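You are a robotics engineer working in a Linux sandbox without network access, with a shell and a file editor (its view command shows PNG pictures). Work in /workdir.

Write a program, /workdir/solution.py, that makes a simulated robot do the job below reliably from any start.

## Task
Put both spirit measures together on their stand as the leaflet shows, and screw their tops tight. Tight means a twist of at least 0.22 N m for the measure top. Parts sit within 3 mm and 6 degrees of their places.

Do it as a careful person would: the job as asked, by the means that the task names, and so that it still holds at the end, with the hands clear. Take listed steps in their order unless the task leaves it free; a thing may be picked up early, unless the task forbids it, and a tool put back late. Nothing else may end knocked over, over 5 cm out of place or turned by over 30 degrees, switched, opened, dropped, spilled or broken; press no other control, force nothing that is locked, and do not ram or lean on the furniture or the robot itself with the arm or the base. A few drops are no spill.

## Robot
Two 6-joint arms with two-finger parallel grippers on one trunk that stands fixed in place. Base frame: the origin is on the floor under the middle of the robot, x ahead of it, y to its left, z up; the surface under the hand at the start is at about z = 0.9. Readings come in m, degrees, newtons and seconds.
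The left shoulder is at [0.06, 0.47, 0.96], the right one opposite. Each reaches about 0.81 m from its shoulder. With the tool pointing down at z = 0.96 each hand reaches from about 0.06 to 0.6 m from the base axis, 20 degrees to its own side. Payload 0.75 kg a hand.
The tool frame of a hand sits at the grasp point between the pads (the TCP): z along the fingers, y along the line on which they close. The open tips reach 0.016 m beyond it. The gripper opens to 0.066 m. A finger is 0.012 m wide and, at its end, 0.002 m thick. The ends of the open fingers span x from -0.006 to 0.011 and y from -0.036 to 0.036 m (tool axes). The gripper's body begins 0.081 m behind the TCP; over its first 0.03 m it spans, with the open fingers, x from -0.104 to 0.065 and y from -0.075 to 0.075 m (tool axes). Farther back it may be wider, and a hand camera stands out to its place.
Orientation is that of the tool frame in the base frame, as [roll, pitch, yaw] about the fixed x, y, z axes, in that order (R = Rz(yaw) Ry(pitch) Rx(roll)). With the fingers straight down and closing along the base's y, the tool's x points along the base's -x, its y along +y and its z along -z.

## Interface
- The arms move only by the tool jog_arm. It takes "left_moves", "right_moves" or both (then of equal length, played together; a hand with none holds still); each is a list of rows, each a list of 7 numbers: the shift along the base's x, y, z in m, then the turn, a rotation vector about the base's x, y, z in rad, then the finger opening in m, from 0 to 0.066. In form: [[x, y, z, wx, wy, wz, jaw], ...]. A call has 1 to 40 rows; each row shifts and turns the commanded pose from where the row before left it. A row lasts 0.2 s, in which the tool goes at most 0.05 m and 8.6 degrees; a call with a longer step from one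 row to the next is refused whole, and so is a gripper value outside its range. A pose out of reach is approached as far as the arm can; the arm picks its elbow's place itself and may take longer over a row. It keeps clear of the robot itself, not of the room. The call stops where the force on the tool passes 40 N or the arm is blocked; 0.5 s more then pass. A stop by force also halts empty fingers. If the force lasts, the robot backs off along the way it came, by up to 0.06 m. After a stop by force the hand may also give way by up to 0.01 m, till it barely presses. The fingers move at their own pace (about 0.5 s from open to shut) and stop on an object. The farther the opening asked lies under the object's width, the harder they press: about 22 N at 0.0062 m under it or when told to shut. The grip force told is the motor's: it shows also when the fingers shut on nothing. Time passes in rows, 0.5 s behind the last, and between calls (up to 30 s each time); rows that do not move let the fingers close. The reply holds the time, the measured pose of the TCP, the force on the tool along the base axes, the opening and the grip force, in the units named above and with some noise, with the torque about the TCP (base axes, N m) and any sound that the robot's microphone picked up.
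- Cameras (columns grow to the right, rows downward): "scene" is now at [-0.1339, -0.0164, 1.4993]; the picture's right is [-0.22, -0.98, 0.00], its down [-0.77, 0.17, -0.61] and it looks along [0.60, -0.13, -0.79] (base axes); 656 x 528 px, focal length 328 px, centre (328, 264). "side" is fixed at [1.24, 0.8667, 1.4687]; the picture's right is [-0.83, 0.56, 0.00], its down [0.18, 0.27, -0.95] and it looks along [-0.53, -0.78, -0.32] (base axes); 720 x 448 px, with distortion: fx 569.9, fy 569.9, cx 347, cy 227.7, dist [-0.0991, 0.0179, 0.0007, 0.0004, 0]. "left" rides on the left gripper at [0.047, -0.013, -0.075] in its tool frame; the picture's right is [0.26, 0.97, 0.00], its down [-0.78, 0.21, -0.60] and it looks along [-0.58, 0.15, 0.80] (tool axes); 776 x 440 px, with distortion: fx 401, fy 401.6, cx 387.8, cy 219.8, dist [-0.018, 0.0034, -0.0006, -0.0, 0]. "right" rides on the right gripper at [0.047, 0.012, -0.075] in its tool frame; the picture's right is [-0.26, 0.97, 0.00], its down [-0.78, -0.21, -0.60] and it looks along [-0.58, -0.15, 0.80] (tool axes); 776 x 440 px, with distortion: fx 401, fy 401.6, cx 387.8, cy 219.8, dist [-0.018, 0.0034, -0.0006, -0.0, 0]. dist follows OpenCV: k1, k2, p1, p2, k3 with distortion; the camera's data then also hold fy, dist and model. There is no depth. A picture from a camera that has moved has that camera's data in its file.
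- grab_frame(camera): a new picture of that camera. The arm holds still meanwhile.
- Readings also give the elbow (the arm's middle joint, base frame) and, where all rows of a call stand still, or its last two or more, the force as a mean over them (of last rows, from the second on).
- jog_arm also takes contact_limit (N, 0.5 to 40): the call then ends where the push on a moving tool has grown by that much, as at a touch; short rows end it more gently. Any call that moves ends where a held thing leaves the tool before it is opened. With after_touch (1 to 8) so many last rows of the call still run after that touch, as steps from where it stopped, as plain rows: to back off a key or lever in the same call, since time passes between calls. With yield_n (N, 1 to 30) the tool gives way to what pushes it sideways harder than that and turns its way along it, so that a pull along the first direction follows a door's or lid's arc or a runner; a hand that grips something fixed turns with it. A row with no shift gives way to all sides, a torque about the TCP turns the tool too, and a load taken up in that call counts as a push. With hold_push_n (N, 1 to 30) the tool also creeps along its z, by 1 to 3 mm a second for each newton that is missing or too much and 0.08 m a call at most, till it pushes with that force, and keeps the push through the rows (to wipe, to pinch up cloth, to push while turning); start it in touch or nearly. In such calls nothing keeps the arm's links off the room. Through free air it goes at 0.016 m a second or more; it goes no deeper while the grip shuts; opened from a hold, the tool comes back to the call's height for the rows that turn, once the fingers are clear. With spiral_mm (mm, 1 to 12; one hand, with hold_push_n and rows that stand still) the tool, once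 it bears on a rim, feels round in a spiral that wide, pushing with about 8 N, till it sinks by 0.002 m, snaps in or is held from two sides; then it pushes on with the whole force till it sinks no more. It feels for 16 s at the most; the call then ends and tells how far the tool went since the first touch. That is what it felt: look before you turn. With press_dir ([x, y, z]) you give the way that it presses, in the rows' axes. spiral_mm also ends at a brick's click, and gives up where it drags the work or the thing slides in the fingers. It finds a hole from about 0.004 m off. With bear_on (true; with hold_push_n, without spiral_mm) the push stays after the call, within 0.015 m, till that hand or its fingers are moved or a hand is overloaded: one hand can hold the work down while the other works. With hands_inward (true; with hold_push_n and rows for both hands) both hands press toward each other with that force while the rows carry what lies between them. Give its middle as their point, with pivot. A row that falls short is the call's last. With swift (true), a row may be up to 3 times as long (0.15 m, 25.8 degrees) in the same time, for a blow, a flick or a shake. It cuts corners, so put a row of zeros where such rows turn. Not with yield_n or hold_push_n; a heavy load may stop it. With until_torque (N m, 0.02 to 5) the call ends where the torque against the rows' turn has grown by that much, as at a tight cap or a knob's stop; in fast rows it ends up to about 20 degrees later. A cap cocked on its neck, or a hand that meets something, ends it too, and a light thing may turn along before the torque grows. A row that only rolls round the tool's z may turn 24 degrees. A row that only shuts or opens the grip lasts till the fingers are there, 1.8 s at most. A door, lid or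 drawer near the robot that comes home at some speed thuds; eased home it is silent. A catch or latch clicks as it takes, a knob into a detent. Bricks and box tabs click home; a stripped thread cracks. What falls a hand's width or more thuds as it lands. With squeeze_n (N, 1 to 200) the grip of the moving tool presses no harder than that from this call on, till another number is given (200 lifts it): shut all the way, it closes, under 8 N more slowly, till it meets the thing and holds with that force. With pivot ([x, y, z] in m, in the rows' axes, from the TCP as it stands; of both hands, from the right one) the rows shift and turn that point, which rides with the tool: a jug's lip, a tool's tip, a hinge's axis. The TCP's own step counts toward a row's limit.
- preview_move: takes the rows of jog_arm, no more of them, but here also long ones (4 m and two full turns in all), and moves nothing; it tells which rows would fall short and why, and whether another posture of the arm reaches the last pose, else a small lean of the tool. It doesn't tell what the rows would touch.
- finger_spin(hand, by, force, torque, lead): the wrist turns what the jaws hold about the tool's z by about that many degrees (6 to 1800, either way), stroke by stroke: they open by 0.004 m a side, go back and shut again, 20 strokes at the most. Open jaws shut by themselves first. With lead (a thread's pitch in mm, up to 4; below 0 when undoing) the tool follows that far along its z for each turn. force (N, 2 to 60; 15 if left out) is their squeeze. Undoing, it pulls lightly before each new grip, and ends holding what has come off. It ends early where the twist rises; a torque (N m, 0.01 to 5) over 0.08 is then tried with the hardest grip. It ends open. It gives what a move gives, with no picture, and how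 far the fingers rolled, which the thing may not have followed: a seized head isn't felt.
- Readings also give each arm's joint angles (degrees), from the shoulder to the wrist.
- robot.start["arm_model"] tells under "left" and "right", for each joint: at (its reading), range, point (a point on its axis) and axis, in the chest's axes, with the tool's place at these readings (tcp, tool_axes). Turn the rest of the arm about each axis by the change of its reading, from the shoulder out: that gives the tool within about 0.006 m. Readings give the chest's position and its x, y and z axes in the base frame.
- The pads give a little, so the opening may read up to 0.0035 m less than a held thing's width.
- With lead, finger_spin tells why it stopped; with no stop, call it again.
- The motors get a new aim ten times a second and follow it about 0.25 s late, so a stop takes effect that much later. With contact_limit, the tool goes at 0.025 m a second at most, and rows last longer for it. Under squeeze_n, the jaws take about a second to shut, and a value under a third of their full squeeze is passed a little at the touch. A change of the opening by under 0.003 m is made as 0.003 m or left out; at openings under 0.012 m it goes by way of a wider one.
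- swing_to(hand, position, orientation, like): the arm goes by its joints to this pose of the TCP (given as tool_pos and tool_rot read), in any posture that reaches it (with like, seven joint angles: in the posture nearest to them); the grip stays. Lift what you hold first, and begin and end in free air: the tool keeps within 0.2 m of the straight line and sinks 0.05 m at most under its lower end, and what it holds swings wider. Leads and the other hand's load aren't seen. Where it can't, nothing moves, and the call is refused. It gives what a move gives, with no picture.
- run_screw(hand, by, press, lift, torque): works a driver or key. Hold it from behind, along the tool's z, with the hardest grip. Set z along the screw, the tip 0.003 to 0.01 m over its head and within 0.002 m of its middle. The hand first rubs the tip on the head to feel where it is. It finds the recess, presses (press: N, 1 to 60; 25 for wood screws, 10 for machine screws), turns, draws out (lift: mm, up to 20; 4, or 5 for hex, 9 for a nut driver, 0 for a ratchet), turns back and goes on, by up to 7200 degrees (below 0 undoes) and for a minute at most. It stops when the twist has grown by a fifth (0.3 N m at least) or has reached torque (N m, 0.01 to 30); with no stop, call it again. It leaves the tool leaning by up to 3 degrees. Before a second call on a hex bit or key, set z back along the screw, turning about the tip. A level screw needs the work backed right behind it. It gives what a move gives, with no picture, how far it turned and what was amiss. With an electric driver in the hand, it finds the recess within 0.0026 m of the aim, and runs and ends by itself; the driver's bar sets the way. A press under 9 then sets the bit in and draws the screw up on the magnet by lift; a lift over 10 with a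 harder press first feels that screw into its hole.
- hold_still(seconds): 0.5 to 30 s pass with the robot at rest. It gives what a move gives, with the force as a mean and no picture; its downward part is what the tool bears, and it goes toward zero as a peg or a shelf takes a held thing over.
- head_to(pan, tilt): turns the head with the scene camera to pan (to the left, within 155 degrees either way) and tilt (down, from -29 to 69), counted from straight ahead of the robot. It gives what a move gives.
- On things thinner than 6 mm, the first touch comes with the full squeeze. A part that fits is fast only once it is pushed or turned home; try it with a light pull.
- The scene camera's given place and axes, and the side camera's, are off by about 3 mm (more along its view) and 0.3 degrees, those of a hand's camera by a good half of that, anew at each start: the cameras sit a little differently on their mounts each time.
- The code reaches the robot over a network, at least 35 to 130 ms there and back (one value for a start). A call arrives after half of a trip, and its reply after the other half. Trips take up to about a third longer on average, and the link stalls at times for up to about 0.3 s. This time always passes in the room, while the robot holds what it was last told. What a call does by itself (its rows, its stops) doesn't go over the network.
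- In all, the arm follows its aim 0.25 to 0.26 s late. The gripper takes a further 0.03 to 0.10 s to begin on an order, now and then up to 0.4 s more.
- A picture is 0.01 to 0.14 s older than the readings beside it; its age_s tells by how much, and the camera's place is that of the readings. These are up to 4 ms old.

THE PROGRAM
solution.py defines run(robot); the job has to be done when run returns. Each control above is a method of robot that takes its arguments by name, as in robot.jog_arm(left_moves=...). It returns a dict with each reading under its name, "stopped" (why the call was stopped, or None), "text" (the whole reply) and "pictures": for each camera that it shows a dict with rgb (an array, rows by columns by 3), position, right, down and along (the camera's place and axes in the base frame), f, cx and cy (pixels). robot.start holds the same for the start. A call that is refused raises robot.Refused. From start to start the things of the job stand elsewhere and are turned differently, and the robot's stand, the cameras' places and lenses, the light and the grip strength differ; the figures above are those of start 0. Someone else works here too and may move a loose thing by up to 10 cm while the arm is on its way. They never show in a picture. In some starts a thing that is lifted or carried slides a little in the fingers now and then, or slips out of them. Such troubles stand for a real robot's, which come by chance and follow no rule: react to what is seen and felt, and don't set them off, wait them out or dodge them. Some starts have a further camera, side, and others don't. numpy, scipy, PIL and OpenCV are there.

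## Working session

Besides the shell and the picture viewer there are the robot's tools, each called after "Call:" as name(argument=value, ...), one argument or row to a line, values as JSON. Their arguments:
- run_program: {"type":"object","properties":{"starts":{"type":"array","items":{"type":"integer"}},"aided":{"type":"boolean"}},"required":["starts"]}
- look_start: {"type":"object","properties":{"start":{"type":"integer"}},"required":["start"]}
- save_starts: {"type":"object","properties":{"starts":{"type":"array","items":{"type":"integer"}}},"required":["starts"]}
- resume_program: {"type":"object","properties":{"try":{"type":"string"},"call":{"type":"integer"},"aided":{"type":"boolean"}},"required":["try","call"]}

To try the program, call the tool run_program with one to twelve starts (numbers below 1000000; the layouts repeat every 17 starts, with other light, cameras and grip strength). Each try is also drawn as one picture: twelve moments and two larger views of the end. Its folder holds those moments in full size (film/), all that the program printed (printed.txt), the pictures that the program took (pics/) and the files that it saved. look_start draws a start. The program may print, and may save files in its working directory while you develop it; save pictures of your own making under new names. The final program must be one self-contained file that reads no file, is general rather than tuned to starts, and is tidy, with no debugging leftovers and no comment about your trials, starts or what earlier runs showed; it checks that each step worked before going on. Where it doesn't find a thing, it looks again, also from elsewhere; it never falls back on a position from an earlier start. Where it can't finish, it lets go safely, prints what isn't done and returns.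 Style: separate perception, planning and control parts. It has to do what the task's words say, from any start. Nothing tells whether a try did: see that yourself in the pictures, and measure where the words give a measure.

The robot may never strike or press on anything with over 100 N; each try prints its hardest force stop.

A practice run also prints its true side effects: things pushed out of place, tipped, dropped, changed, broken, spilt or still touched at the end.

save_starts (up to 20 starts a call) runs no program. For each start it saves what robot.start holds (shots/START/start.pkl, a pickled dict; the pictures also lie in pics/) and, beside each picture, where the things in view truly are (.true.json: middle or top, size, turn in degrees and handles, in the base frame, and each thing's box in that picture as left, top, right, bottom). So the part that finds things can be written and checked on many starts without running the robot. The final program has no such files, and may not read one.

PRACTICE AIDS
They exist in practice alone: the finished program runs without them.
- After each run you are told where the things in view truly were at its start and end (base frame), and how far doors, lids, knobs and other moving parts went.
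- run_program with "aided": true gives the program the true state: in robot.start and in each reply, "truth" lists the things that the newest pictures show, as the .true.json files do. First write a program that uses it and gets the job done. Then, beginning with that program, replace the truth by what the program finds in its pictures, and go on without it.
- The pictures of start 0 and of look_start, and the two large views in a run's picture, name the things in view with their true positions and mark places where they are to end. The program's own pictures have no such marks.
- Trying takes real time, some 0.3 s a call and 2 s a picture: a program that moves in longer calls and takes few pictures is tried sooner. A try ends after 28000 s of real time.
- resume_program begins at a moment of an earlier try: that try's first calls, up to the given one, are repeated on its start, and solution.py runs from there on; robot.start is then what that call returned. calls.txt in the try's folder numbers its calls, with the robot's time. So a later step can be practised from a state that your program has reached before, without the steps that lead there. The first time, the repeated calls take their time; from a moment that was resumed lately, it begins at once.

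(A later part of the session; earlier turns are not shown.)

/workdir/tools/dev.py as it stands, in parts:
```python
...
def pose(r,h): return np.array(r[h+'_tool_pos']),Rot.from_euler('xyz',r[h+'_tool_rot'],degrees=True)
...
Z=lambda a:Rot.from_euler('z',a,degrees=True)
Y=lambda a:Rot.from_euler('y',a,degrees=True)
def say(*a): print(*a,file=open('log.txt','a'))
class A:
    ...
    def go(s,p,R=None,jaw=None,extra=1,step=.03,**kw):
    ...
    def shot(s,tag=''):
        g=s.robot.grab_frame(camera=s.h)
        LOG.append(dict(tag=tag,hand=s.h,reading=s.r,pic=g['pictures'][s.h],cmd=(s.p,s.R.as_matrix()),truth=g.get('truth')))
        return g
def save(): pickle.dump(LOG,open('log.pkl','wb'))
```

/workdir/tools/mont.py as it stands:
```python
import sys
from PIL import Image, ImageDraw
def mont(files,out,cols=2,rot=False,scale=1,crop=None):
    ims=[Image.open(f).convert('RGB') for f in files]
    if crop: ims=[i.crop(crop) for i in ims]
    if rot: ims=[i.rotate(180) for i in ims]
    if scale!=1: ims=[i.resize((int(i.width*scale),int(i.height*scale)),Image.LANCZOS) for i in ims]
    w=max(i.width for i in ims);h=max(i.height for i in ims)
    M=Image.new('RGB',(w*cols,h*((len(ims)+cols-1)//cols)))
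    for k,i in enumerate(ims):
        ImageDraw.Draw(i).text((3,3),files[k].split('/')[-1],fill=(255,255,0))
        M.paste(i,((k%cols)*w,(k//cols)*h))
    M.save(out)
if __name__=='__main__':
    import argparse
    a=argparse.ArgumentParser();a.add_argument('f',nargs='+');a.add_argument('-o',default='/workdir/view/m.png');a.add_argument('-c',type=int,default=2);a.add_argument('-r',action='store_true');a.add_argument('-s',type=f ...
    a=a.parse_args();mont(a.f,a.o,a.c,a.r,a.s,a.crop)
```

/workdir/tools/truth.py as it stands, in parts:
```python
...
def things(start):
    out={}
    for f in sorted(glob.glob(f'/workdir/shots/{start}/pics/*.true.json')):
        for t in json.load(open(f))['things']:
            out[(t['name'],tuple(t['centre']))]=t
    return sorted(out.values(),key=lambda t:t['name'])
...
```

```bash
cd /workdir; ls runs; grep -h '^t[01]' runs/01*/log.txt; head -32 runs/010*/log.txt | cut -c1-330
```

```text
002_start1
003_start0
004_start0
005_start0
006_start0
007_start0
008_start0
009_start0
010_start0
010_start14
010_start2
010_start7
t0 1798060617.8919373
t1 1798060796.399903 178.50796627998352
t0 1798060614.183366
t1 1798060783.9809892 169.79762387275696
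t0 1798060618.059562
t1 1798060790.467337 172.40777587890625
t0 1798060615.65571
t1 1798060793.6820283 178.02631878852844
==> runs/010_start0/log.txt <==
t0 1798060617.8919373
{'stopped': None, 'text': 'every row is in reach', 'every row is in reach': '', 'truth': [{'name': 'measure stand', 'centre': [0.395, -0.03, 0.976], 'size': [0.19, 0.07, 0.152], 'yaw': -90.0, 'tilt': 0, 'foot_top_z': [0.9, 1.052]}, {'name': 'push bar', 'centre': [0.273, -0.088, 0.906], 'size': [0.084, 0.024, 0.012], 'yaw': 91.0,
left [0.15 0.3  1.15] err [ 1.6 -1.6  5.2] [-0.4 -0.3  0.1] F [3.0, -2.4, 4.1] gap 0.066 0.1 None []
right [ 0.15 -0.3   1.15] err [1.  2.2 4.2] [ 0.2 -0.1  0.1] F [1.1, 4.5, 3.8] gap 0.066 0.1 None []
left [-0.02  0.25  1.15] err [-0.1  5.4  5. ] [-0.1 -0.3  0. ] F [0.6, 2.9, -4.2] gap 0.066 0.1 None []
right [-0.02 -0.25  1.15] err [ 0.8 -4.1  5.2] [ 0.2 -0.3 -0.2] F [1.7, -4.4, -5.2] gap 0.066 0.0 None []
right [ 0.15 -0.3   1.15] err [-1.   0.2  5.1] [ 0.2 -0.4  0.2] F [-0.1, 1.7, 0.9] gap 0.066 0.0 None []
right [ 0.245 -0.27   1.06 ] err [-1.1 -1.7  7.8] [ 0.9 -0.4 -0.1] F [-0.6, 0.2, 2.7] gap 0.066 0.1 None []
right [ 0.22 -0.27  1.06] err [2.5 0.8 1.5] [ 0.2  0.3 -0.1] F [3.9, 4.5, 2.7] gap 0.066 0.1 None []
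right [ 0.195 -0.27   1.06 ] err [1.5 1.2 2.7] [ 0.2  0.3 -0.1] F [3.7, 4.9, 1.5] gap 0.066 0.1 None []
right [ 0.22 -0.27  1.06] err [-4.7 -4.4  3.4] [ 0.2  0.3 -0.1] F [-3.4, -3.7, -2.7] gap 0.066 0.0 None []
right [ 0.22  -0.245  1.06 ] err [-3.4 -4.6  2.5] [ 0.2  0.3 -0.1] F [-2.9, -4.2, -3.4] gap 0.066 0.1 None []
right [ 0.22 -0.27  1.06] err [1.2 2.  1.2] [ 0.2  0.3 -0.1] F [3.6, 5.4, 2.5] gap 0.066 0.0 None []
right [ 0.22  -0.295  1.06 ] err [1.1 1.8 2.5] [ 0.2  0.3 -0.1] F [3.3, 6.1, 2.4] gap 0.066 0.1 None []
right [ 0.22 -0.27  1.06] err [-3.4 -5.6  3.3] [ 0.2  0.3 -0.1] F [-2.5, -4.3, -2.8] gap 0.066 0.1 None []
right [ 0.22  -0.27   1.085] err [-2.4 -4.3  3.8] [ 0.5 -0.  -0.1] F [-2.9, -3.6, -4.4] gap 0.066 0.0 None []
right [ 0.22 -0.27  1.06] err [-1.1 -2.6  8.1] [ 0.8 -0.1 -0.1] F [1.1, 1.4, 4.0] gap 0.066 0.1 None []
right [ 0.22  -0.27   1.035] err [-1.  -2.5  8.5] [ 0.9 -0.2 -0.1] F [0.8, 0.3, 4.1] gap 0.066 0.2 None []
right [ 0.22 -0.27  1.06] err [-2.  -3.1  2.6] [ 0.5  0.1 -0.1] F [-2.1, -3.1, -4.7] gap 0.066 0.0 None []
right [ 0.22 -0.27  1.06] err [ 0.4 -0.2  2.3] [-0.2  0.8 -0.1] F [4.0, 5.1, 3.8] gap 0.066 0.0 None []
right [ 0.22 -0.27  1.06] err [-2.6 -3.6  3.9] [0.8 0.2 0. ] F [-3.0, -4.0, -4.0] gap 0.066 0.1 None []
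right [ 0.22 -0.27  1.06] err [-2.4 -3.7  3.4] [0.8 0.2 0. ] F [-2.1, -5.3, -4.4] gap 0.066 0.1 None []
right [ 0.22 -0.27  1.06] err [ 0.3 -0.2  1.6] [-0.1  0.7 -0.1] F [3.3, 4.8, 3.3] gap 0.066 0.2 None []
right [ 0.22 -0.27  1.06] err [-2.5 -3.2  3.5] [ 0.4 -0.1  0.1] F [-4.7, -4.0, -4.3] gap 0.066 0.0 None []
right [ 0.22 -0.27  1.06] err [ 0.5 -0.3  1.6] [ 0.2  1.2 -0.1] F [4.6, 4.4, 3.0] gap 0.066 0.0 None []
right [ 0.22 -0.27  1.06] err [-0.5 -0.1  2.3] [0.  0.7 0.2] F [3.5, 4.4, 3.5] gap 0.066 0.0 None []
right [ 0.22 -0.27  1.06] err [-2.8 -3.6  3.1] [ 0.7 -0.3  0. ] F [-4.3, -3.9, -3.4] gap 0.066 0.1 None []
right [ 0.22 -0.27  1.06] err [-2.8 -3.9  3.3] [ 0.7  0.3 -0.3] F [-3.1, -4.0, -3.0] gap 0.066 0.1 None []
right [ 0.22 -0.27  1.06] err [-2.6 -3.8  3.5] [ 0.7  0.1 -0.1] F [-2.3, -4.3, -3.4] gap 0.066 0.1 None []
right [ 0.22 -0.27  1.06] err [-2.5 -3.4  3.7] [0.6 0.1 0.1] F [-1.2, -3.2, -2.9] gap 0.066 0.0 None []
right [ 0.22 -0.27  1.06] err [-2.4 -3.4  4. ] [ 0.7  0.1 -0.2] F [-2.2, -1.5, -1.9] gap 0.066 0.0 None []
right [ 0.2  -0.45  1.05] err [ 0.5 -0.2  6.1] [ 0.7 -0.   0. ] F [5.1, 1.6, 2.6] gap 0.066 0.0 None []

==> runs/010_start14/log.txt <==
t0 1798060614.183366
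{'stopped': None, 'text': 'every row is in reach', 'every row is in reach': '', 'truth': [{'name': 'measure stand', 'centre': [0.399, 0.004, 0.976], 'size': [0.19, 0.07, 0.152], 'yaw': -91.0, 'tilt': 0, 'foot_top_z': [0.9, 1.052]}, {'name': 'push bar', 'centre': [0.321, -0.201, 0.906], 'size': [0.084, 0.024, 0.012], 'yaw': -127.
left [0.15 0.3  1.15] err [ 3.5 -1.5  3.3] [ 0.1 -0.3 -0.1] F [2.3, -3.7, 3.3] gap 0.066 0.1 None []
right [ 0.15 -0.3   1.15] err [1.2 1.1 2.6] [ 0.1 -0.3 -0.2] F [4.0, 4.3, 5.1] gap 0.066 0.1 None []
left [-0.02  0.25  1.15] err [-0.2  5.4  3.2] [-0.2 -0.4  0. ] F [1.6, 3.4, -3.1] gap 0.066 0.1 None []
right [-0.02 -0.25  1.15] err [-1.9 -3.4  2.5] [ 0.3 -0.5  0. ] F [1.3, -4.4, -5.1] gap 0.066 0.1 None []
right [ 0.15 -0.3   1.15] err [-1.7 -2.4  3.2] [ 0.3 -0.5  0.2] F [-0.1, 2.1, 4.0] gap 0.066 0.1 None []
right [ 0.245 -0.27   1.06 ] err [-0.8 -3.9  7.6] [ 0.9 -0.2  0. ] F [0.7, 0.6, 3.7] gap 0.066 0.0 None []
right [ 0.22 -0.27  1.06] err [2.3 0.1 1.9] [ 0.4  0.5 -0. ] F [4.3, 4.7, 1.8] gap 0.066 0.0 None []
right [ 0.195 -0.27   1.06 ] err [2.1 1.1 2. ] [ 0.4  0.4 -0. ] F [4.0, 3.8, 2.2] gap 0.066 0.0 None []
right [ 0.22 -0.27  1.06] err [-3.3 -3.9  2.7] [ 0.4  0.4 -0. ] F [-4.1, -2.8, -2.8] gap 0.066 0.1 None []
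right [ 0.22  -0.245  1.06 ] err [-1.7 -5.1  2.7] [ 0.4  0.5 -0. ] F [-2.4, -4.2, -3.4] gap 0.066 0.1 None []
right [ 0.22 -0.27  1.06] err [1.3 0.6 2.2] [ 0.4  0.5 -0. ] F [3.2, 4.7, 2.4] gap 0.066 0.1 None []
right [ 0.22  -0.295  1.06 ] err [0.6 1.7 3.2] [ 0.4  0.4 -0. ] F [3.5, 4.7, 1.7] gap 0.066 0.0 None []
right [ 0.22 -0.27  1.06] err [-1.8 -4.5  3. ] [ 0.4  0.4 -0. ] F [-2.6, -4.6, -3.3] gap 0.066 0.1 None []
right [ 0.22  -0.27   1.085] err [-0.2 -2.5  3.1] [0.7 0.1 0. ] F [-3.1, -3.2, -3.6] gap 0.066 0.1 None []
right [ 0.22 -0.27  1.06] err [ 1.2 -1.1  5.7] [ 0.9 -0.   0. ] F [1.2, 1.1, 3.7] gap 0.066 0.0 None []
right [ 0.22  -0.27   1.035] err [ 1.4 -1.3  6.3] [ 1.1 -0.1  0. ] F [1.2, 0.4, 3.2] gap 0.066 0.0 None []
right [ 0.22 -0.27  1.06] err [-0.3 -3.1 -1.1] [ 0.3  0.5 -0. ] F [-1.3, -1.7, -3.8] gap 0.066 0.0 None []
right [ 0.22 -0.27  1.06] err [ 1.4 -0.2  0.3] [-0.2  0.4 -0. ] F [3.6, 4.0, 2.8] gap 0.066 0.0 None []
right [ 0.22 -0.27  1.06] err [-1.3 -3.4  3. ] [ 0.8 -0.   0. ] F [-1.8, -3.3, -3.4] gap 0.066 0.1 None []
right [ 0.22 -0.27  1.06] err [-1.8 -3.9  2.8] [ 0.8  0.3 -0.2] F [-2.4, -5.2, -4.4] gap 0.066 0.0 None []
right [ 0.22 -0.27  1.06] err [ 0.2 -0.3  1.5] [-0.   0.3  0.2] F [3.6, 4.7, 3.2] gap 0.066 0.1 None []
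right [ 0.22 -0.27  1.06] err [-1.8 -3.1  3.5] [ 0.4 -0.2 -0.3] F [-3.5, -3.0, -3.7] gap 0.066 0.1 None []
right [ 0.22 -0.27  1.06] err [0.3 0.3 1. ] [0.5 0.8 0.1] F [4.7, 3.8, 2.7] gap 0.066 0.0 None []
right [ 0.22 -0.27  1.06] err [-0.1 -0.9  1.4] [0.1 0.4 0.2] F [3.4, 3.7, 3.0] gap 0.066 0.0 None []
right [ 0.22 -0.27  1.06] err [-2.8 -4.4  3.1] [ 0.7 -0.2 -0.1] F [-3.0, -3.7, -4.0] gap 0.066 0.1 None []
right [ 0.22 -0.27  1.06] err [-2.5 -4.3  2.3] [ 0.6  0.4 -0.3] F [-2.5, -3.5, -3.6] gap 0.066 0.1 None []
right [ 0.22 -0.27  1.06] err [-2.3 -4.3  2.5] [ 0.5  0.3 -0. ] F [-1.9, -4.3, -3.3] gap 0.066 0.0 None []
right [ 0.22 -0.27  1.06] err [-1.5 -3.3  3.7] [0.5 0.1 0.3] F [-3.1, -3.2, -3.8] gap 0.066 0.1 None []
right [ 0.22 -0.27  1.06] err [-1.8 -3.1  3.8] [0.7 0.2 0.1] F [-1.9, -3.0, -2.7] gap 0.066 0.0 None []
right [ 0.2  -0.45  1.05] err [ 1.6 -1.7  3.2] [0.6 0.  0.2] F [3.2, 1.3, 2.6] gap 0.066 0.1 None []

==> runs/010_start2/log.txt <==
t0 1798060618.059562
{'stopped': None, 'text': 'every row is in reach', 'every row is in reach': '', 'truth': [{'name': 'measure stand', 'centre': [0.395, -0.045, 0.976], 'size': [0.19, 0.07, 0.152], 'yaw': -91.0, 'tilt': 0, 'foot_top_z': [0.9, 1.052]}, {'name': 'push bar', 'centre': [0.283, 0.136, 0.906], 'size': [0.084, 0.024, 0.012], 'yaw': -87.0
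left [0.15 0.3  1.15] err [ 3.1 -1.   5.4] [-0.2 -0.2  0.1] F [2.9, -4.0, 4.2] gap 0.066 0.1 None []
right [ 0.15 -0.3   1.15] err [-1.8  2.9  3.2] [ 0.2 -0.4  0.1] F [2.5, 2.9, 3.7] gap 0.066 0.0 None []
left [-0.02  0.25  1.15] err [-1.   4.   6.4] [-0.2 -0.3  0. ] F [1.5, 3.0, -4.6] gap 0.066 0.1 None []
right [-0.02 -0.25  1.15] err [-2.1 -3.9  3.2] [ 0.3 -0.5 -0.1] F [1.0, -3.5, -3.5] gap 0.066 0.1 None []
right [ 0.15 -0.3   1.15] err [-0.6 -0.6  3.6] [ 0.1 -0.6  0.3] F [-1.3, -1.1, -3.6] gap 0.066 0.1 None []
right [ 0.245 -0.27   1.06 ] err [-2.6 -1.1  6.8] [ 1.  -0.3  0. ] F [-0.8, -0.9, 1.5] gap 0.066 0.0 None []
right [ 0.22 -0.27  1.06] err [2.1 1.3 1. ] [0.2 0.4 0.1] F [3.0, 3.4, 1.3] gap 0.066 0.1 None []
right [ 0.195 -0.27   1.06 ] err [1.3 2.2 1.6] [0.2 0.2 0.1] F [2.8, 4.6, 2.4] gap 0.066 0.0 None []
right [ 0.22 -0.27  1.06] err [-4.1 -1.6  4.2] [0.4 0.  0.1] F [-2.2, -3.3, -3.0] gap 0.066 0.0 None []
right [ 0.22  -0.245  1.06 ] err [-2.4 -3.   2.3] [0.2 0.2 0.1] F [-2.8, -4.4, -2.3] gap 0.066 0.1 None []
right [ 0.22 -0.27  1.06] err [0.9 2.9 0.9] [0.1 0.3 0.1] F [2.6, 5.1, 0.8] gap 0.066 0.0 None []
right [ 0.22  -0.295  1.06 ] err [2.8 2.  3. ] [0.1 0.3 0.2] F [3.3, 3.5, 2.3] gap 0.066 0.0 None []
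right [ 0.22 -0.27  1.06] err [-1.5 -4.1  3.2] [0.2 0.2 0.2] F [-2.1, -3.9, -2.5] gap 0.066 0.0 None []
right [ 0.22  -0.27   1.085] err [-1.5 -3.6  3.1] [ 0.4 -0.1  0.1] F [-2.3, -3.8, -3.2] gap 0.066 0.1 None []
right [ 0.22 -0.27  1.06] err [-1.9 -2.2  4.6] [0.4 0.  0.1] F [0.7, 1.8, 2.7] gap 0.066 0.0 None []
right [ 0.22  -0.27   1.035] err [-1.2 -1.4  7.6] [ 0.7 -0.3  0.1] F [-0.5, -0.3, 3.6] gap 0.066 0.2 None []
right [ 0.22 -0.27  1.06] err [-1.8 -1.6  3.1] [ 0.6 -0.1  0.1] F [-2.2, -3.0, -2.6] gap 0.066 0.0 None []
right [ 0.22 -0.27  1.06] err [0.8 1.4 2.4] [-0.3  0.5 -0.1] F [3.1, 3.6, 1.9] gap 0.066 0.1 None []
right [ 0.22 -0.27  1.06] err [-1.9 -2.6  3.9] [ 0.7 -0.1  0. ] F [-1.6, -3.7, -2.9] gap 0.066 0.0 None []
right [ 0.22 -0.27  1.06] err [-2.2 -2.2  4.9] [0.9 0.  0. ] F [-1.6, -3.5, -2.6] gap 0.066 0.0 None []
right [ 0.22 -0.27  1.06] err [0.3 0.5 1.6] [-0.3  0.4  0.3] F [2.2, 4.2, 2.8] gap 0.066 0.0 None []
right [ 0.22 -0.27  1.06] err [-2.6 -3.3  3.7] [ 0.7 -0.2 -0.2] F [-2.6, -3.5, -3.5] gap 0.066 0.0 None []
right [ 0.22 -0.27  1.06] err [-0.2 -0.5  1.3] [0.  0.8 0.2] F [2.8, 3.0, 3.4] gap 0.066 0.0 None []
right [ 0.22 -0.27  1.06] err [-0.7  0.5  1.5] [0.1 0.6 0.1] F [2.6, 4.0, 2.4] gap 0.066 0.1 None []
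right [ 0.22 -0.27  1.06] err [-2.2 -2.4  2.9] [ 0.8 -0.2  0. ] F [-3.3, -2.6, -2.8] gap 0.066 0.1 None []
right [ 0.22 -0.27  1.06] err [-2.1 -2.3  3.3] [ 0.7 -0.2 -0.5] F [-1.2, -2.0, -2.1] gap 0.066 0.1 None []
right [ 0.22 -0.27  1.06] err [-2.2 -1.3  3.9] [ 0.6 -0.3  0.1] F [-2.3, -3.1, -4.1] gap 0.066 0.1 None []
right [ 0.22 -0.27  1.06] err [-2.  -1.9  4.1] [ 0.5 -0.4  0.3] F [-1.2, -2.8, -2.0] gap 0.066 0.1 None []
right [ 0.22 -0.27  1.06] err [-2.4 -1.2  3.9] [ 0.7 -0.2 -0.2] F [-2.1, -1.3, -2.4] gap 0.066 0.1 None []
right [ 0.2  -0.45  1.05] err [0.8 0.  6. ] [ 0.6 -0.3  0.2] F [3.1, 1.4, 2.2] gap 0.066 0.1 None []

==> runs/010_start7/log.txt <==
t0 1798060615.65571
{'stopped': None, 'text': 'every row is in reach', 'every row is in reach': '', 'truth': [{'name': 'measure stand', 'centre': [0.407, -0.019, 0.976], 'size': [0.19, 0.07, 0.152], 'yaw': -91.0, 'tilt': 0, 'foot_top_z': [0.9, 1.052]}, {'name': 'push bar', 'centre': [0.387, 0.135, 0.906], 'size': [0.084, 0.024, 0.012], 'yaw': -166.
left [0.15 0.3  1.15] err [ 1.3 -2.   4.5] [-0.4 -0.2  0.1] F [3.0, -3.6, 3.0] gap 0.0659 0.1 None []
right [ 0.15 -0.3   1.15] err [1.5 2.8 4.9] [ 0.3 -0.   0. ] F [3.7, 3.6, 3.8] gap 0.0659 0.1 None []
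left [-0.02  0.25  1.15] err [0.2 3.7 3.8] [-0.4 -0.5  0.3] F [2.8, 3.3, -3.7] gap 0.0659 0.0 None []
right [-0.02 -0.25  1.15] err [-1.  -3.8  5.6] [ 0.3 -0.3  0. ] F [2.3, -4.0, -3.5] gap 0.0659 0.0 None []
right [ 0.15 -0.3   1.15] err [-0.9  0.1  5.9] [ 0.2 -0.3  0.1] F [1.0, 1.9, 0.7] gap 0.0659 0.0 None []
right [ 0.245 -0.27   1.06 ] err [-2.9 -2.3  9.7] [ 1.1 -0.6 -0.2] F [0.2, -0.1, 3.7] gap 0.0659 0.1 None []
right [ 0.22 -0.27  1.06] err [1.5 0.9 2.9] [0.3 0.4 0.2] F [4.6, 5.4, 1.2] gap 0.0659 0.1 None []
right [ 0.195 -0.27   1.06 ] err [0.9 1.  4.2] [ 0.3  0.3 -0. ] F [4.1, 5.5, 2.7] gap 0.0659 0.1 None []
right [ 0.22 -0.27  1.06] err [-3.9 -5.4  4.6] [ 0.5  0.2 -0.1] F [-3.7, -3.3, -4.0] gap 0.0659 0.0 None []
right [ 0.22  -0.245  1.06 ] err [-3.3 -5.6  4.9] [ 0.4  0.3 -0. ] F [-2.8, -5.0, -2.7] gap 0.0659 0.1 None []
right [ 0.22 -0.27  1.06] err [0.5 1.9 2.1] [ 0.1  0.5 -0.1] F [2.8, 5.2, 2.1] gap 0.0659 0.1 None []
right [ 0.22  -0.295  1.06 ] err [1.  2.  4.5] [ 0.3  0.3 -0.1] F [4.5, 4.9, 1.9] gap 0.0659 0.1 None []
right [ 0.22 -0.27  1.06] err [-2.8 -4.7  4.1] [ 0.4  0.3 -0. ] F [-2.9, -4.2, -3.3] gap 0.0659 0.1 None []
right [ 0.22  -0.27   1.085] err [-1.9 -3.   3.4] [ 0.8 -0.   0. ] F [-2.5, -4.4, -4.0] gap 0.0659 0.1 None []
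right [ 0.22 -0.27  1.06] err [-0.9 -1.4  7.8] [ 0.9 -0.1 -0.1] F [0.3, 1.5, 3.2] gap 0.0659 0.0 None []
right [ 0.22  -0.27   1.035] err [-0.8 -1.3  9.3] [ 1.  -0.2 -0.1] F [0.9, 0.6, 3.2] gap 0.0659 0.1 None []
right [ 0.22 -0.27  1.06] err [-2.2 -2.7  2.6] [ 0.4  0.3 -0. ] F [-2.3, -3.4, -4.2] gap 0.0659 0.1 None []
right [ 0.22 -0.27  1.06] err [ 0.  -0.5  2.6] [ 0.   0.5 -0.1] F [4.5, 3.9, 3.0] gap 0.0659 0.1 None []
right [ 0.22 -0.27  1.06] err [-3.1 -3.7  4.2] [ 0.9 -0.   0. ] F [-2.3, -4.2, -3.9] gap 0.0659 0.1 None []
right [ 0.22 -0.27  1.06] err [-2.7 -3.5  4.1] [0.9 0.1 0.4] F [-2.1, -4.2, -3.7] gap 0.0659 0.0 None []
right [ 0.22 -0.27  1.06] err [0.  0.7 1.6] [-0.2  0.7 -0.2] F [3.5, 4.7, 3.1] gap 0.0659 0.0 None []
right [ 0.22 -0.27  1.06] err [-2.7 -2.6  4.8] [ 0.6 -0.2 -0.2] F [-4.1, -3.0, -3.6] gap 0.0659 0.1 None []
right [ 0.22 -0.27  1.06] err [1.4 0.2 1.6] [0.  1.1 0.3] F [3.8, 4.0, 2.4] gap 0.0659 0.0 None []
right [ 0.22 -0.27  1.06] err [ 0.4 -0.1  2.7] [0.  0.9 0.3] F [3.6, 4.8, 3.8] gap 0.0659 0.1 None []
right [ 0.22 -0.27  1.06] err [-2.6 -3.   4.4] [ 0.9 -0.1 -0.1] F [-3.4, -2.3, -4.1] gap 0.0659 0.1 None []
right [ 0.22 -0.27  1.06] err [-2.8 -2.7  4. ] [ 0.7  0.4 -0.3] F [-3.0, -2.9, -3.0] gap 0.0659 0.1 None []
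right [ 0.22 -0.27  1.06] err [-2.1 -3.3  4.2] [0.6 0.3 0.2] F [-1.1, -2.5, -3.3] gap 0.0659 0.1 None []
right [ 0.22 -0.27  1.06] err [-2.1 -3.   4.3] [0.5 0.1 0.4] F [-1.1, 0.0, 0.3] gap 0.0659 0.1 None []
right [ 0.22 -0.27  1.06] err [-2.5 -2.8  4.7] [ 0.6  0.3 -0.2] F [-3.6, -2.2, -3.8] gap 0.0659 0.1 None []
right [ 0.2  -0.45  1.05] err [0.4 0.2 6.4] [ 0.8 -0.2  0.1] F [4.3, 1.2, 1.8] gap 0.0659 0.0 None []
```

```bash
cd /workdir
python3 -c "
import pickle,numpy as np
from PIL import Image
M=Image.new('RGB',(3*656,2*400))
for j,s in enumerate((2,14)):
    L=pickle.load(open(f'runs/010_start{s}/log.pkl','rb'))
    for i in range(3): M.paste(Image.fromarray(L[i]['pic']['rgb']).crop((0,60,656,460)),(i*656,j*400))
M.save('view/a.png')
"
```

```text
(no output)
```

View /workdir/view/a.png

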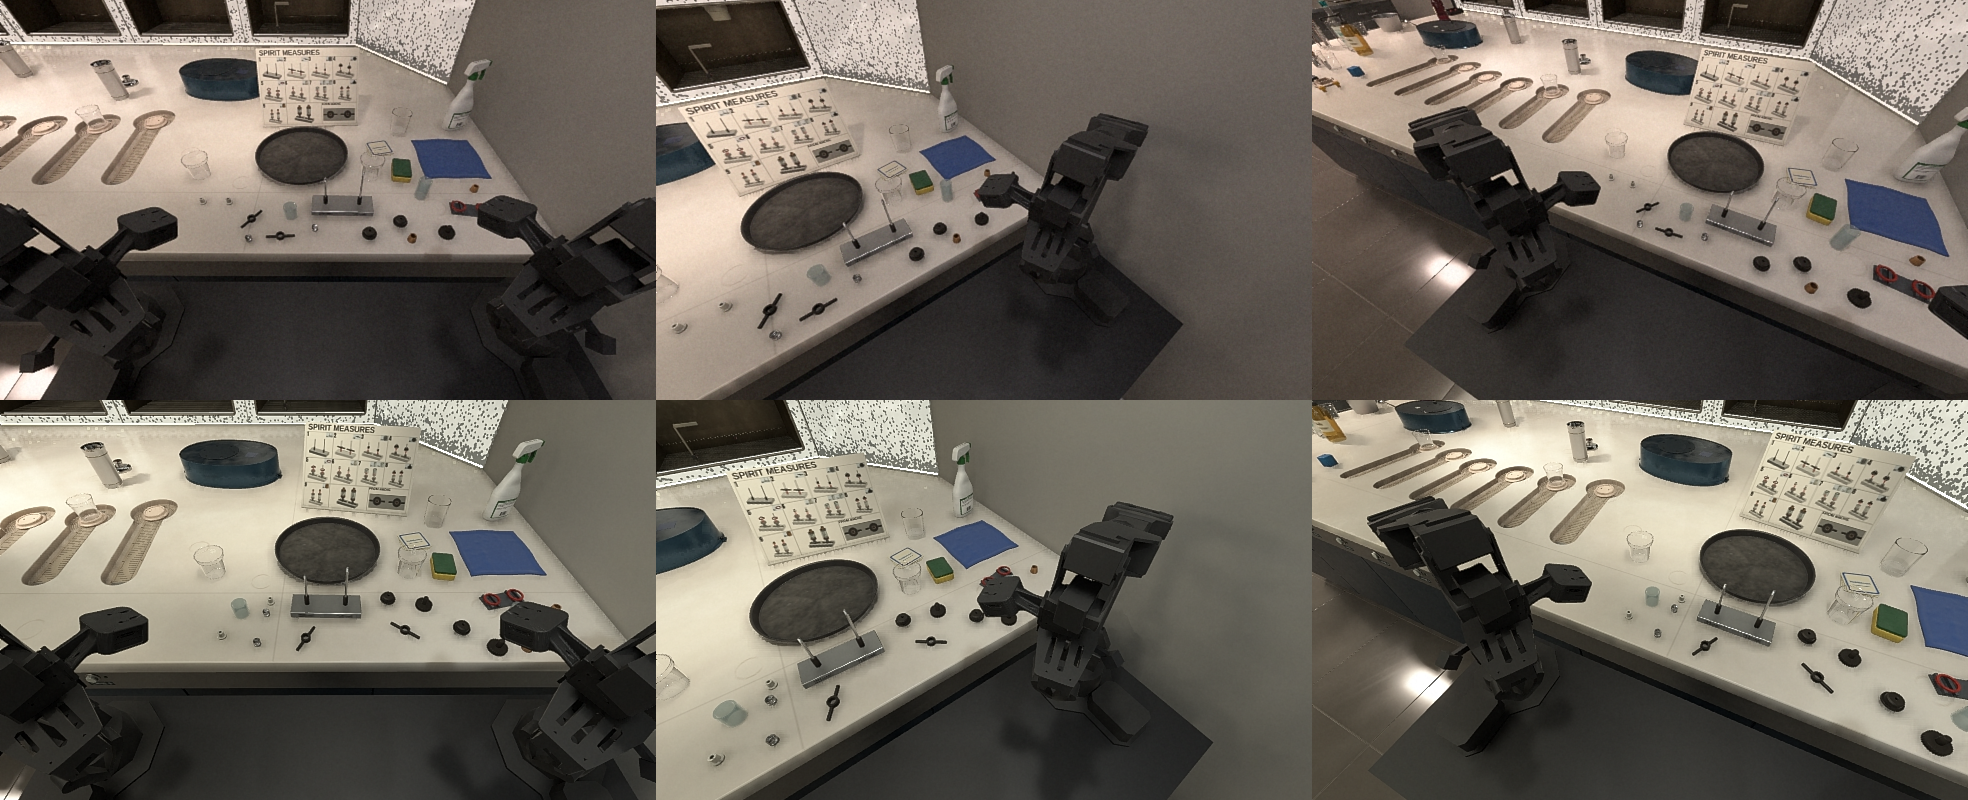

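```bash
cd /workdir; cat > tools/vis0.py <<'E'
import numpy as np, cv2, pickle
from scipy.spatial.transform import Rotation as Rot
class View:
    def __init__(s,pic):
        s.rgb=pic['rgb'];R=np.array([pic['right'],pic['down'],pic['along']],float).T
        u,_,vt=np.linalg.svd(R);s.R=u@vt;s.c=np.array(pic['position'],float)
        s.f=np.array([pic['f'],pic.get('fy',pic['f'])]);s.cc=np.array([pic['cx'],pic['cy']])-.5
        s.k=np.array(pic.get('dist',np.zeros(5)),float)
        s.img=cv2.GaussianBlur(np.sqrt(s.rgb.astype(np.float32)+4)*16,(0,0),.7)
    def pix(s,Q):
        x,y=Q[...,0]/Q[...,2],Q[...,1]/Q[...,2];r=x*x+y*y;k=s.k
        g=1+r*(k[0]+r*k[1])
        return np.stack([x*g+2*k[2]*x*y+k[3]*(r+2*x*x),y*g+k[2]*(r+2*y*y)+2*k[3]*x*y],-1)*s.f+s.cc
    def project(s,P): return s.pix((P-s.c)@s.R)
    def ray(s,uv):
        uv=np.array(uv,float);n=(uv-s.cc)/s.f
        for _ in range(4): n=n+(uv-s.pix(np.append(n,1)))/s.f
        return s.R@np.append(n,1)
    def plane(s,uv,z):
        r=s.ray(uv);return s.c+r*(z-s.c[2])/r[2]
E
python3 -c "
import sys; sys.path.insert(0,'tools')
from vis0 import *
np.set_printoptions(precision=1,suppress=True)
L=[l for l in pickle.load(open('runs/007_start0/log.pkl','rb')) if l['tag']!='stand']
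# top-circle centres read from the montage
T={'top':((.321,-.196,.936),[(127,133),(134,127),(132,142)]),'body':((.299,-.445,.926),[(118,130),(113,111),(122,143)]),'tall':((.318,-.314,.968),[(122,128),(118,112),(128,141)]),'cork':((.373,-.537,.921),[(120,124),(117,107),(122,140)]),'ring':((.446,-.445,.918),[(124,126),(127,118),(124,140)]),'spring':((.292,.034,.918),[(132,155),(150,145),(123,148)]),'plunger':((.375,.136,.92),[(131,135),(144,134),(115,146)]),'short':((.373,.24,.942),[(129,122),(146,113),(111,146)])}
for i,l in enumerate(L):
    if l['tag'] in T:
        p,px=T[l['tag']];u=np.array(px[i%3],float)+[260 if l['hand']=='right' else 266,0]
        v=View(l['pic']);print(l['tag'],(v.plane(u,p[2])-p)*1000,(np.array(l['reading'][l['hand']+'_tool_pos'])-l['cmd'][0])*1000)
"
```

```text
top [ 2.3 -1.8  0. ] [-1.4 -1.2  8.2]
top [1.9 0.4 0. ] [-1.  -2.1 -4.3]
top [ 2.3 -3.   0. ] [-3.  -3.1  2.5]
body [ 1.4 -4.9  0. ] [-1.  -1.9  9.4]
body [ 1.2 -4.1  0. ] [-1.4 -1.6  3.3]
body [ 1.4 -4.7  0. ] [-3.4 -1.9  4.5]
tall [ 1.  -3.2  0. ] [-0.5 -1.8  7.7]
tall [ 1.2 -2.   0. ] [ 0.2 -1.2  0.5]
tall [ 1.7 -3.7  0. ] [-3.3 -1.9  3.5]
cork [-0.4 -4.1  0. ] [-1.2 -2.1  9.3]
cork [-3.1 -1.7  0. ] [-1.4 -1.7  0.2]
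cork [ 0.8 -3.7  0. ] [-3.3 -1.5  3.1]
ring [-0.2 -3.1  0. ] [-0.7 -2.4  6.8]
ring [-2.8 -0.5  0. ] [-1.7 -2.7 -4.4]
ring [ 1.3 -3.5  0. ] [-2.8 -1.6  2.2]
spring [-0.1  5.6  0. ] [-0.9  2.7 -4.8]
spring [-6.3  8.3  0. ] [ -1.3   3.1 -11. ]
spring [1.1 3.8 0. ] [-2.5  3.1  2.9]
plunger [-2.2  3.2  0. ] [-2.   1.4  4.8]
plunger [-5.6  6.9  0. ] [-1.4  3.3 -6.5]
plunger [-1.1  1.3  0. ] [-4.9  2.7  2.9]
short [-4.4  1.   0. ] [-2.3  0.8  8.7]
short [-8.4  5.4  0. ] [-2.   2.5 -1.6]
short [-1.6 -0.3  0. ] [-5.6  2.7  3.5]
```

```bash
cd /workdir; cat >> tools/dev.py <<'E'
def fine(a,p,R=None,n=3,tol=.0008,**kw):
    p=np.array(p,float);a.go(p,R,**kw)
    for i in range(n):
        e=p-pose(a.r,a.h)[0]
        if np.linalg.norm(e)<tol: break
        a.go(a.p+e,step=.005)
E
cat > solution.py <<'E'
import sys; sys.path.insert(0,'/workdir/tools')
from dev import *
def run(robot):
    a=A(robot,'right');l=A(robot,'left')
    jobs=[(a,l,'top',.321,-.196,.921,.066,10,0),(a,l,'body',.299,-.445,.932,.06,10,0),(a,l,'cork',.373,-.537,.922,.045,5,0),(a,l,'ring',.446,-.445,.927,.056,2,7),(a,l,'tall',.318,-.314,.962,.06,8,0),(l,a,'spring',.292,.034,.921,.04,4,0),(l,a,'plunger',.375,.136,.925,.04,5,0),(l,a,'bar',.295,.147,.919,.04,8,-77)]
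    for m,o,tag,x,y,z,jaw,sq,yaw in jobs:
        s=1 if m is a else -1
        o.go((.2,.2*s,1.12),Z(-90*s)*Y(-58)*D,jaw=.066)
        m.go((.22,-.15*s,1.1),D)
        e=np.array([1.5,-3,0] if m is a else [-1,4,0])/1000
        p=np.array([x,y,z])+e
        m.go(p*[1,1,0]+[0,0,1.06 if m is a else 1.04],Z(yaw)*D,jaw=jaw)
        if tag=='bar':
            g=m.shot('barpre');t=min([t for t in g['truth'] if t['name']=='push bar'],key=lambda t:np.linalg.norm(np.array(t['centre'])-p));say(t)
        fine(m,p+[0,0,.03],n=1);fine(m,p,step=.01);m.shot(tag+' open')
        m.go(m.p,jaw=0,extra=6,squeeze_n=sq);m.shot(tag+' shut');low=m.p.copy();Rl=m.R
        m.go(m.p+[0,0,.1],step=.015);m.go((.22,-.15*s,1.11));m.go((.2,-.06*s,1.125),Z(90*s)*D);m.shot(tag+' held')
        o.go((.2,.0,1.11));o.shot(tag+' side')
        m.go((.2,-.05*s,1.11),Z(90*s)*Y(-55)*D);o.shot(tag+' under')
        o.go((.2,.2*s,1.12))
        m.go((.22,-.15*s,1.11),D);m.go(low+[0,0,.1],Rl);m.go(low+[0,0,.001],step=.01);m.go(m.p,jaw=jaw,extra=3);m.go(m.p+[0,0,.12])
    save()
E
```

```text
(no output)
```

Call:
run_program(
  starts=[0],
  aided=true,
)

```text
start 0: the program ran to its end; ended at 364 s after 207 calls; force stops 1, the hardest at 40 N; side effects: none; picture: runs/011_start0/film.png
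truly, at the start (base frame, m): measure stand middle [0.395, -0.03, 0.976], turned -90.0 degrees; push bar middle [0.273, -0.088, 0.906], turned 91.0 degrees; spring middle [0.292, 0.034, 0.909], turned -45.0 degrees; valve body middle [0.406, -0.276, 0.913], turned 10.0 degrees; seal ring middle [0.446, -0.445, 0.915], turned -83.0 degrees; plunger middle [0.331, -0.056, 0.91], turned -19.0 degrees; short chamber middle [0.373, 0.24, 0.921], turned -84.0 degrees; cork collar middle [0.421, -0.34, 0.91], turned 56.0 degrees; push bar middle [0.295, 0.147, 0.906], turned 103.0 degrees; spring middle [0.458, -0.049, 0.909], turned 164.0 degrees; valve body middle [0.299, -0.445, 0.913], turned 28.0 degrees; seal ring middle [0.455, -0.52, 0.915], turned -83.0 degrees; plunger middle [0.375, 0.136, 0.91], turned 156.0 degrees; tall chamber middle [0.318, -0.314, 0.934], turned -174.0 degrees; cork collar middle [0.373, -0.537, 0.91], turned 13.0 degrees; measure top middle [0.321, -0.196, 0.918], turned 18.0 degrees
truly, at the end (base frame, m): measure stand middle [0.395, -0.03, 0.976], turned -90.0 degrees; push bar middle [0.273, -0.088, 0.906], turned 91.0 degrees; spring middle [0.294, 0.028, 0.909], turned -46.0 degrees; valve body middle [0.406, -0.276, 0.913], turned 10.0 degrees; seal ring middle [0.45, -0.444, 0.915], turned -77.0 degrees; plunger middle [0.331, -0.056, 0.91], turned -19.0 degrees; short chamber middle [0.373, 0.24, 0.921], turned -84.0 degrees; cork collar middle [0.421, -0.34, 0.91], turned 56.0 degrees; push bar middle [0.295, 0.145, 0.906], turned 101.0 degrees; spring middle [0.458, -0.049, 0.909], turned 164.0 degrees; valve body middle [0.3, -0.443, 0.913], turned 28.0 degrees; seal ring middle [0.452, -0.519, 0.915], turned -85.0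 degrees; plunger middle [0.378, 0.131, 0.91], turned 152.0 degrees; tall chamber middle [0.319, -0.315, 0.934], turned -174.0 degrees; cork collar middle [0.375, -0.536, 0.91], turned 12.0 degrees; measure top middle [0.322, -0.201, 0.918], turned 17.0 degrees
```

```bash
cd /workdir; python3 -c "
import pickle,numpy as np
from PIL import Image
L=[l for l in pickle.load(open('runs/011_start0/log.pkl','rb')) if ' ' in l['tag']]
M=Image.new('RGB',(8*270,4*290))
for i,l in enumerate(L):
    k=i%5
    if k==1: print(l['tag'],l['reading'][l['hand']+'_finger_gap'],l['reading'][l['hand']+'_grasp_force'],l['reading'][l['hand']+'_tool_pos']);continue
    M.paste(Image.fromarray(l['pic']['rgb']).crop((253,20,523,310)),((i//5)*270,max(k-1,0)*290))
M.save('view/a.png')
"; grep -v 'None \[\]' runs/011_start0/log.txt | cut -c1-300
```

```text
top shut 0.0444 8.4 [0.3218, -0.1994, 0.9188]
body shut 0.0315 8.6 [0.3002, -0.4475, 0.9305]
cork shut 0.0235 5.5 [0.3739, -0.5391, 0.9202]
ring shut 0.0279 2.6 [0.4469, -0.4463, 0.9252]
tall shut 0.0407 6.3 [0.3183, -0.3165, 0.9603]
spring shut 0.018 3.9 [0.2915, 0.0353, 0.9197]
plunger shut 0.0132 5.0 [0.3748, 0.1382, 0.9235]
bar shut 0.0235 7.2 [0.2946, 0.1493, 0.9181]
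left [0.2  0.   1.11] err [-0.5 20.   3.8] [-0.1  0.9 -1. ] F [2.0, -5.8, 3.0] gap 0.066 0.1 stopped in row 8 (right hand): the force on the tool passed its limit at 40 N (the readings are from after the stop) (hand on the other arm); the commanded pose is now the measured one []
{'name': 'push bar', 'centre': [0.295, 0.147, 0.906], 'size': [0.084, 0.024, 0.012], 'yaw': 103.0, 'tilt': 0, 'foot_top_z': [0.9, 0.912]}
```

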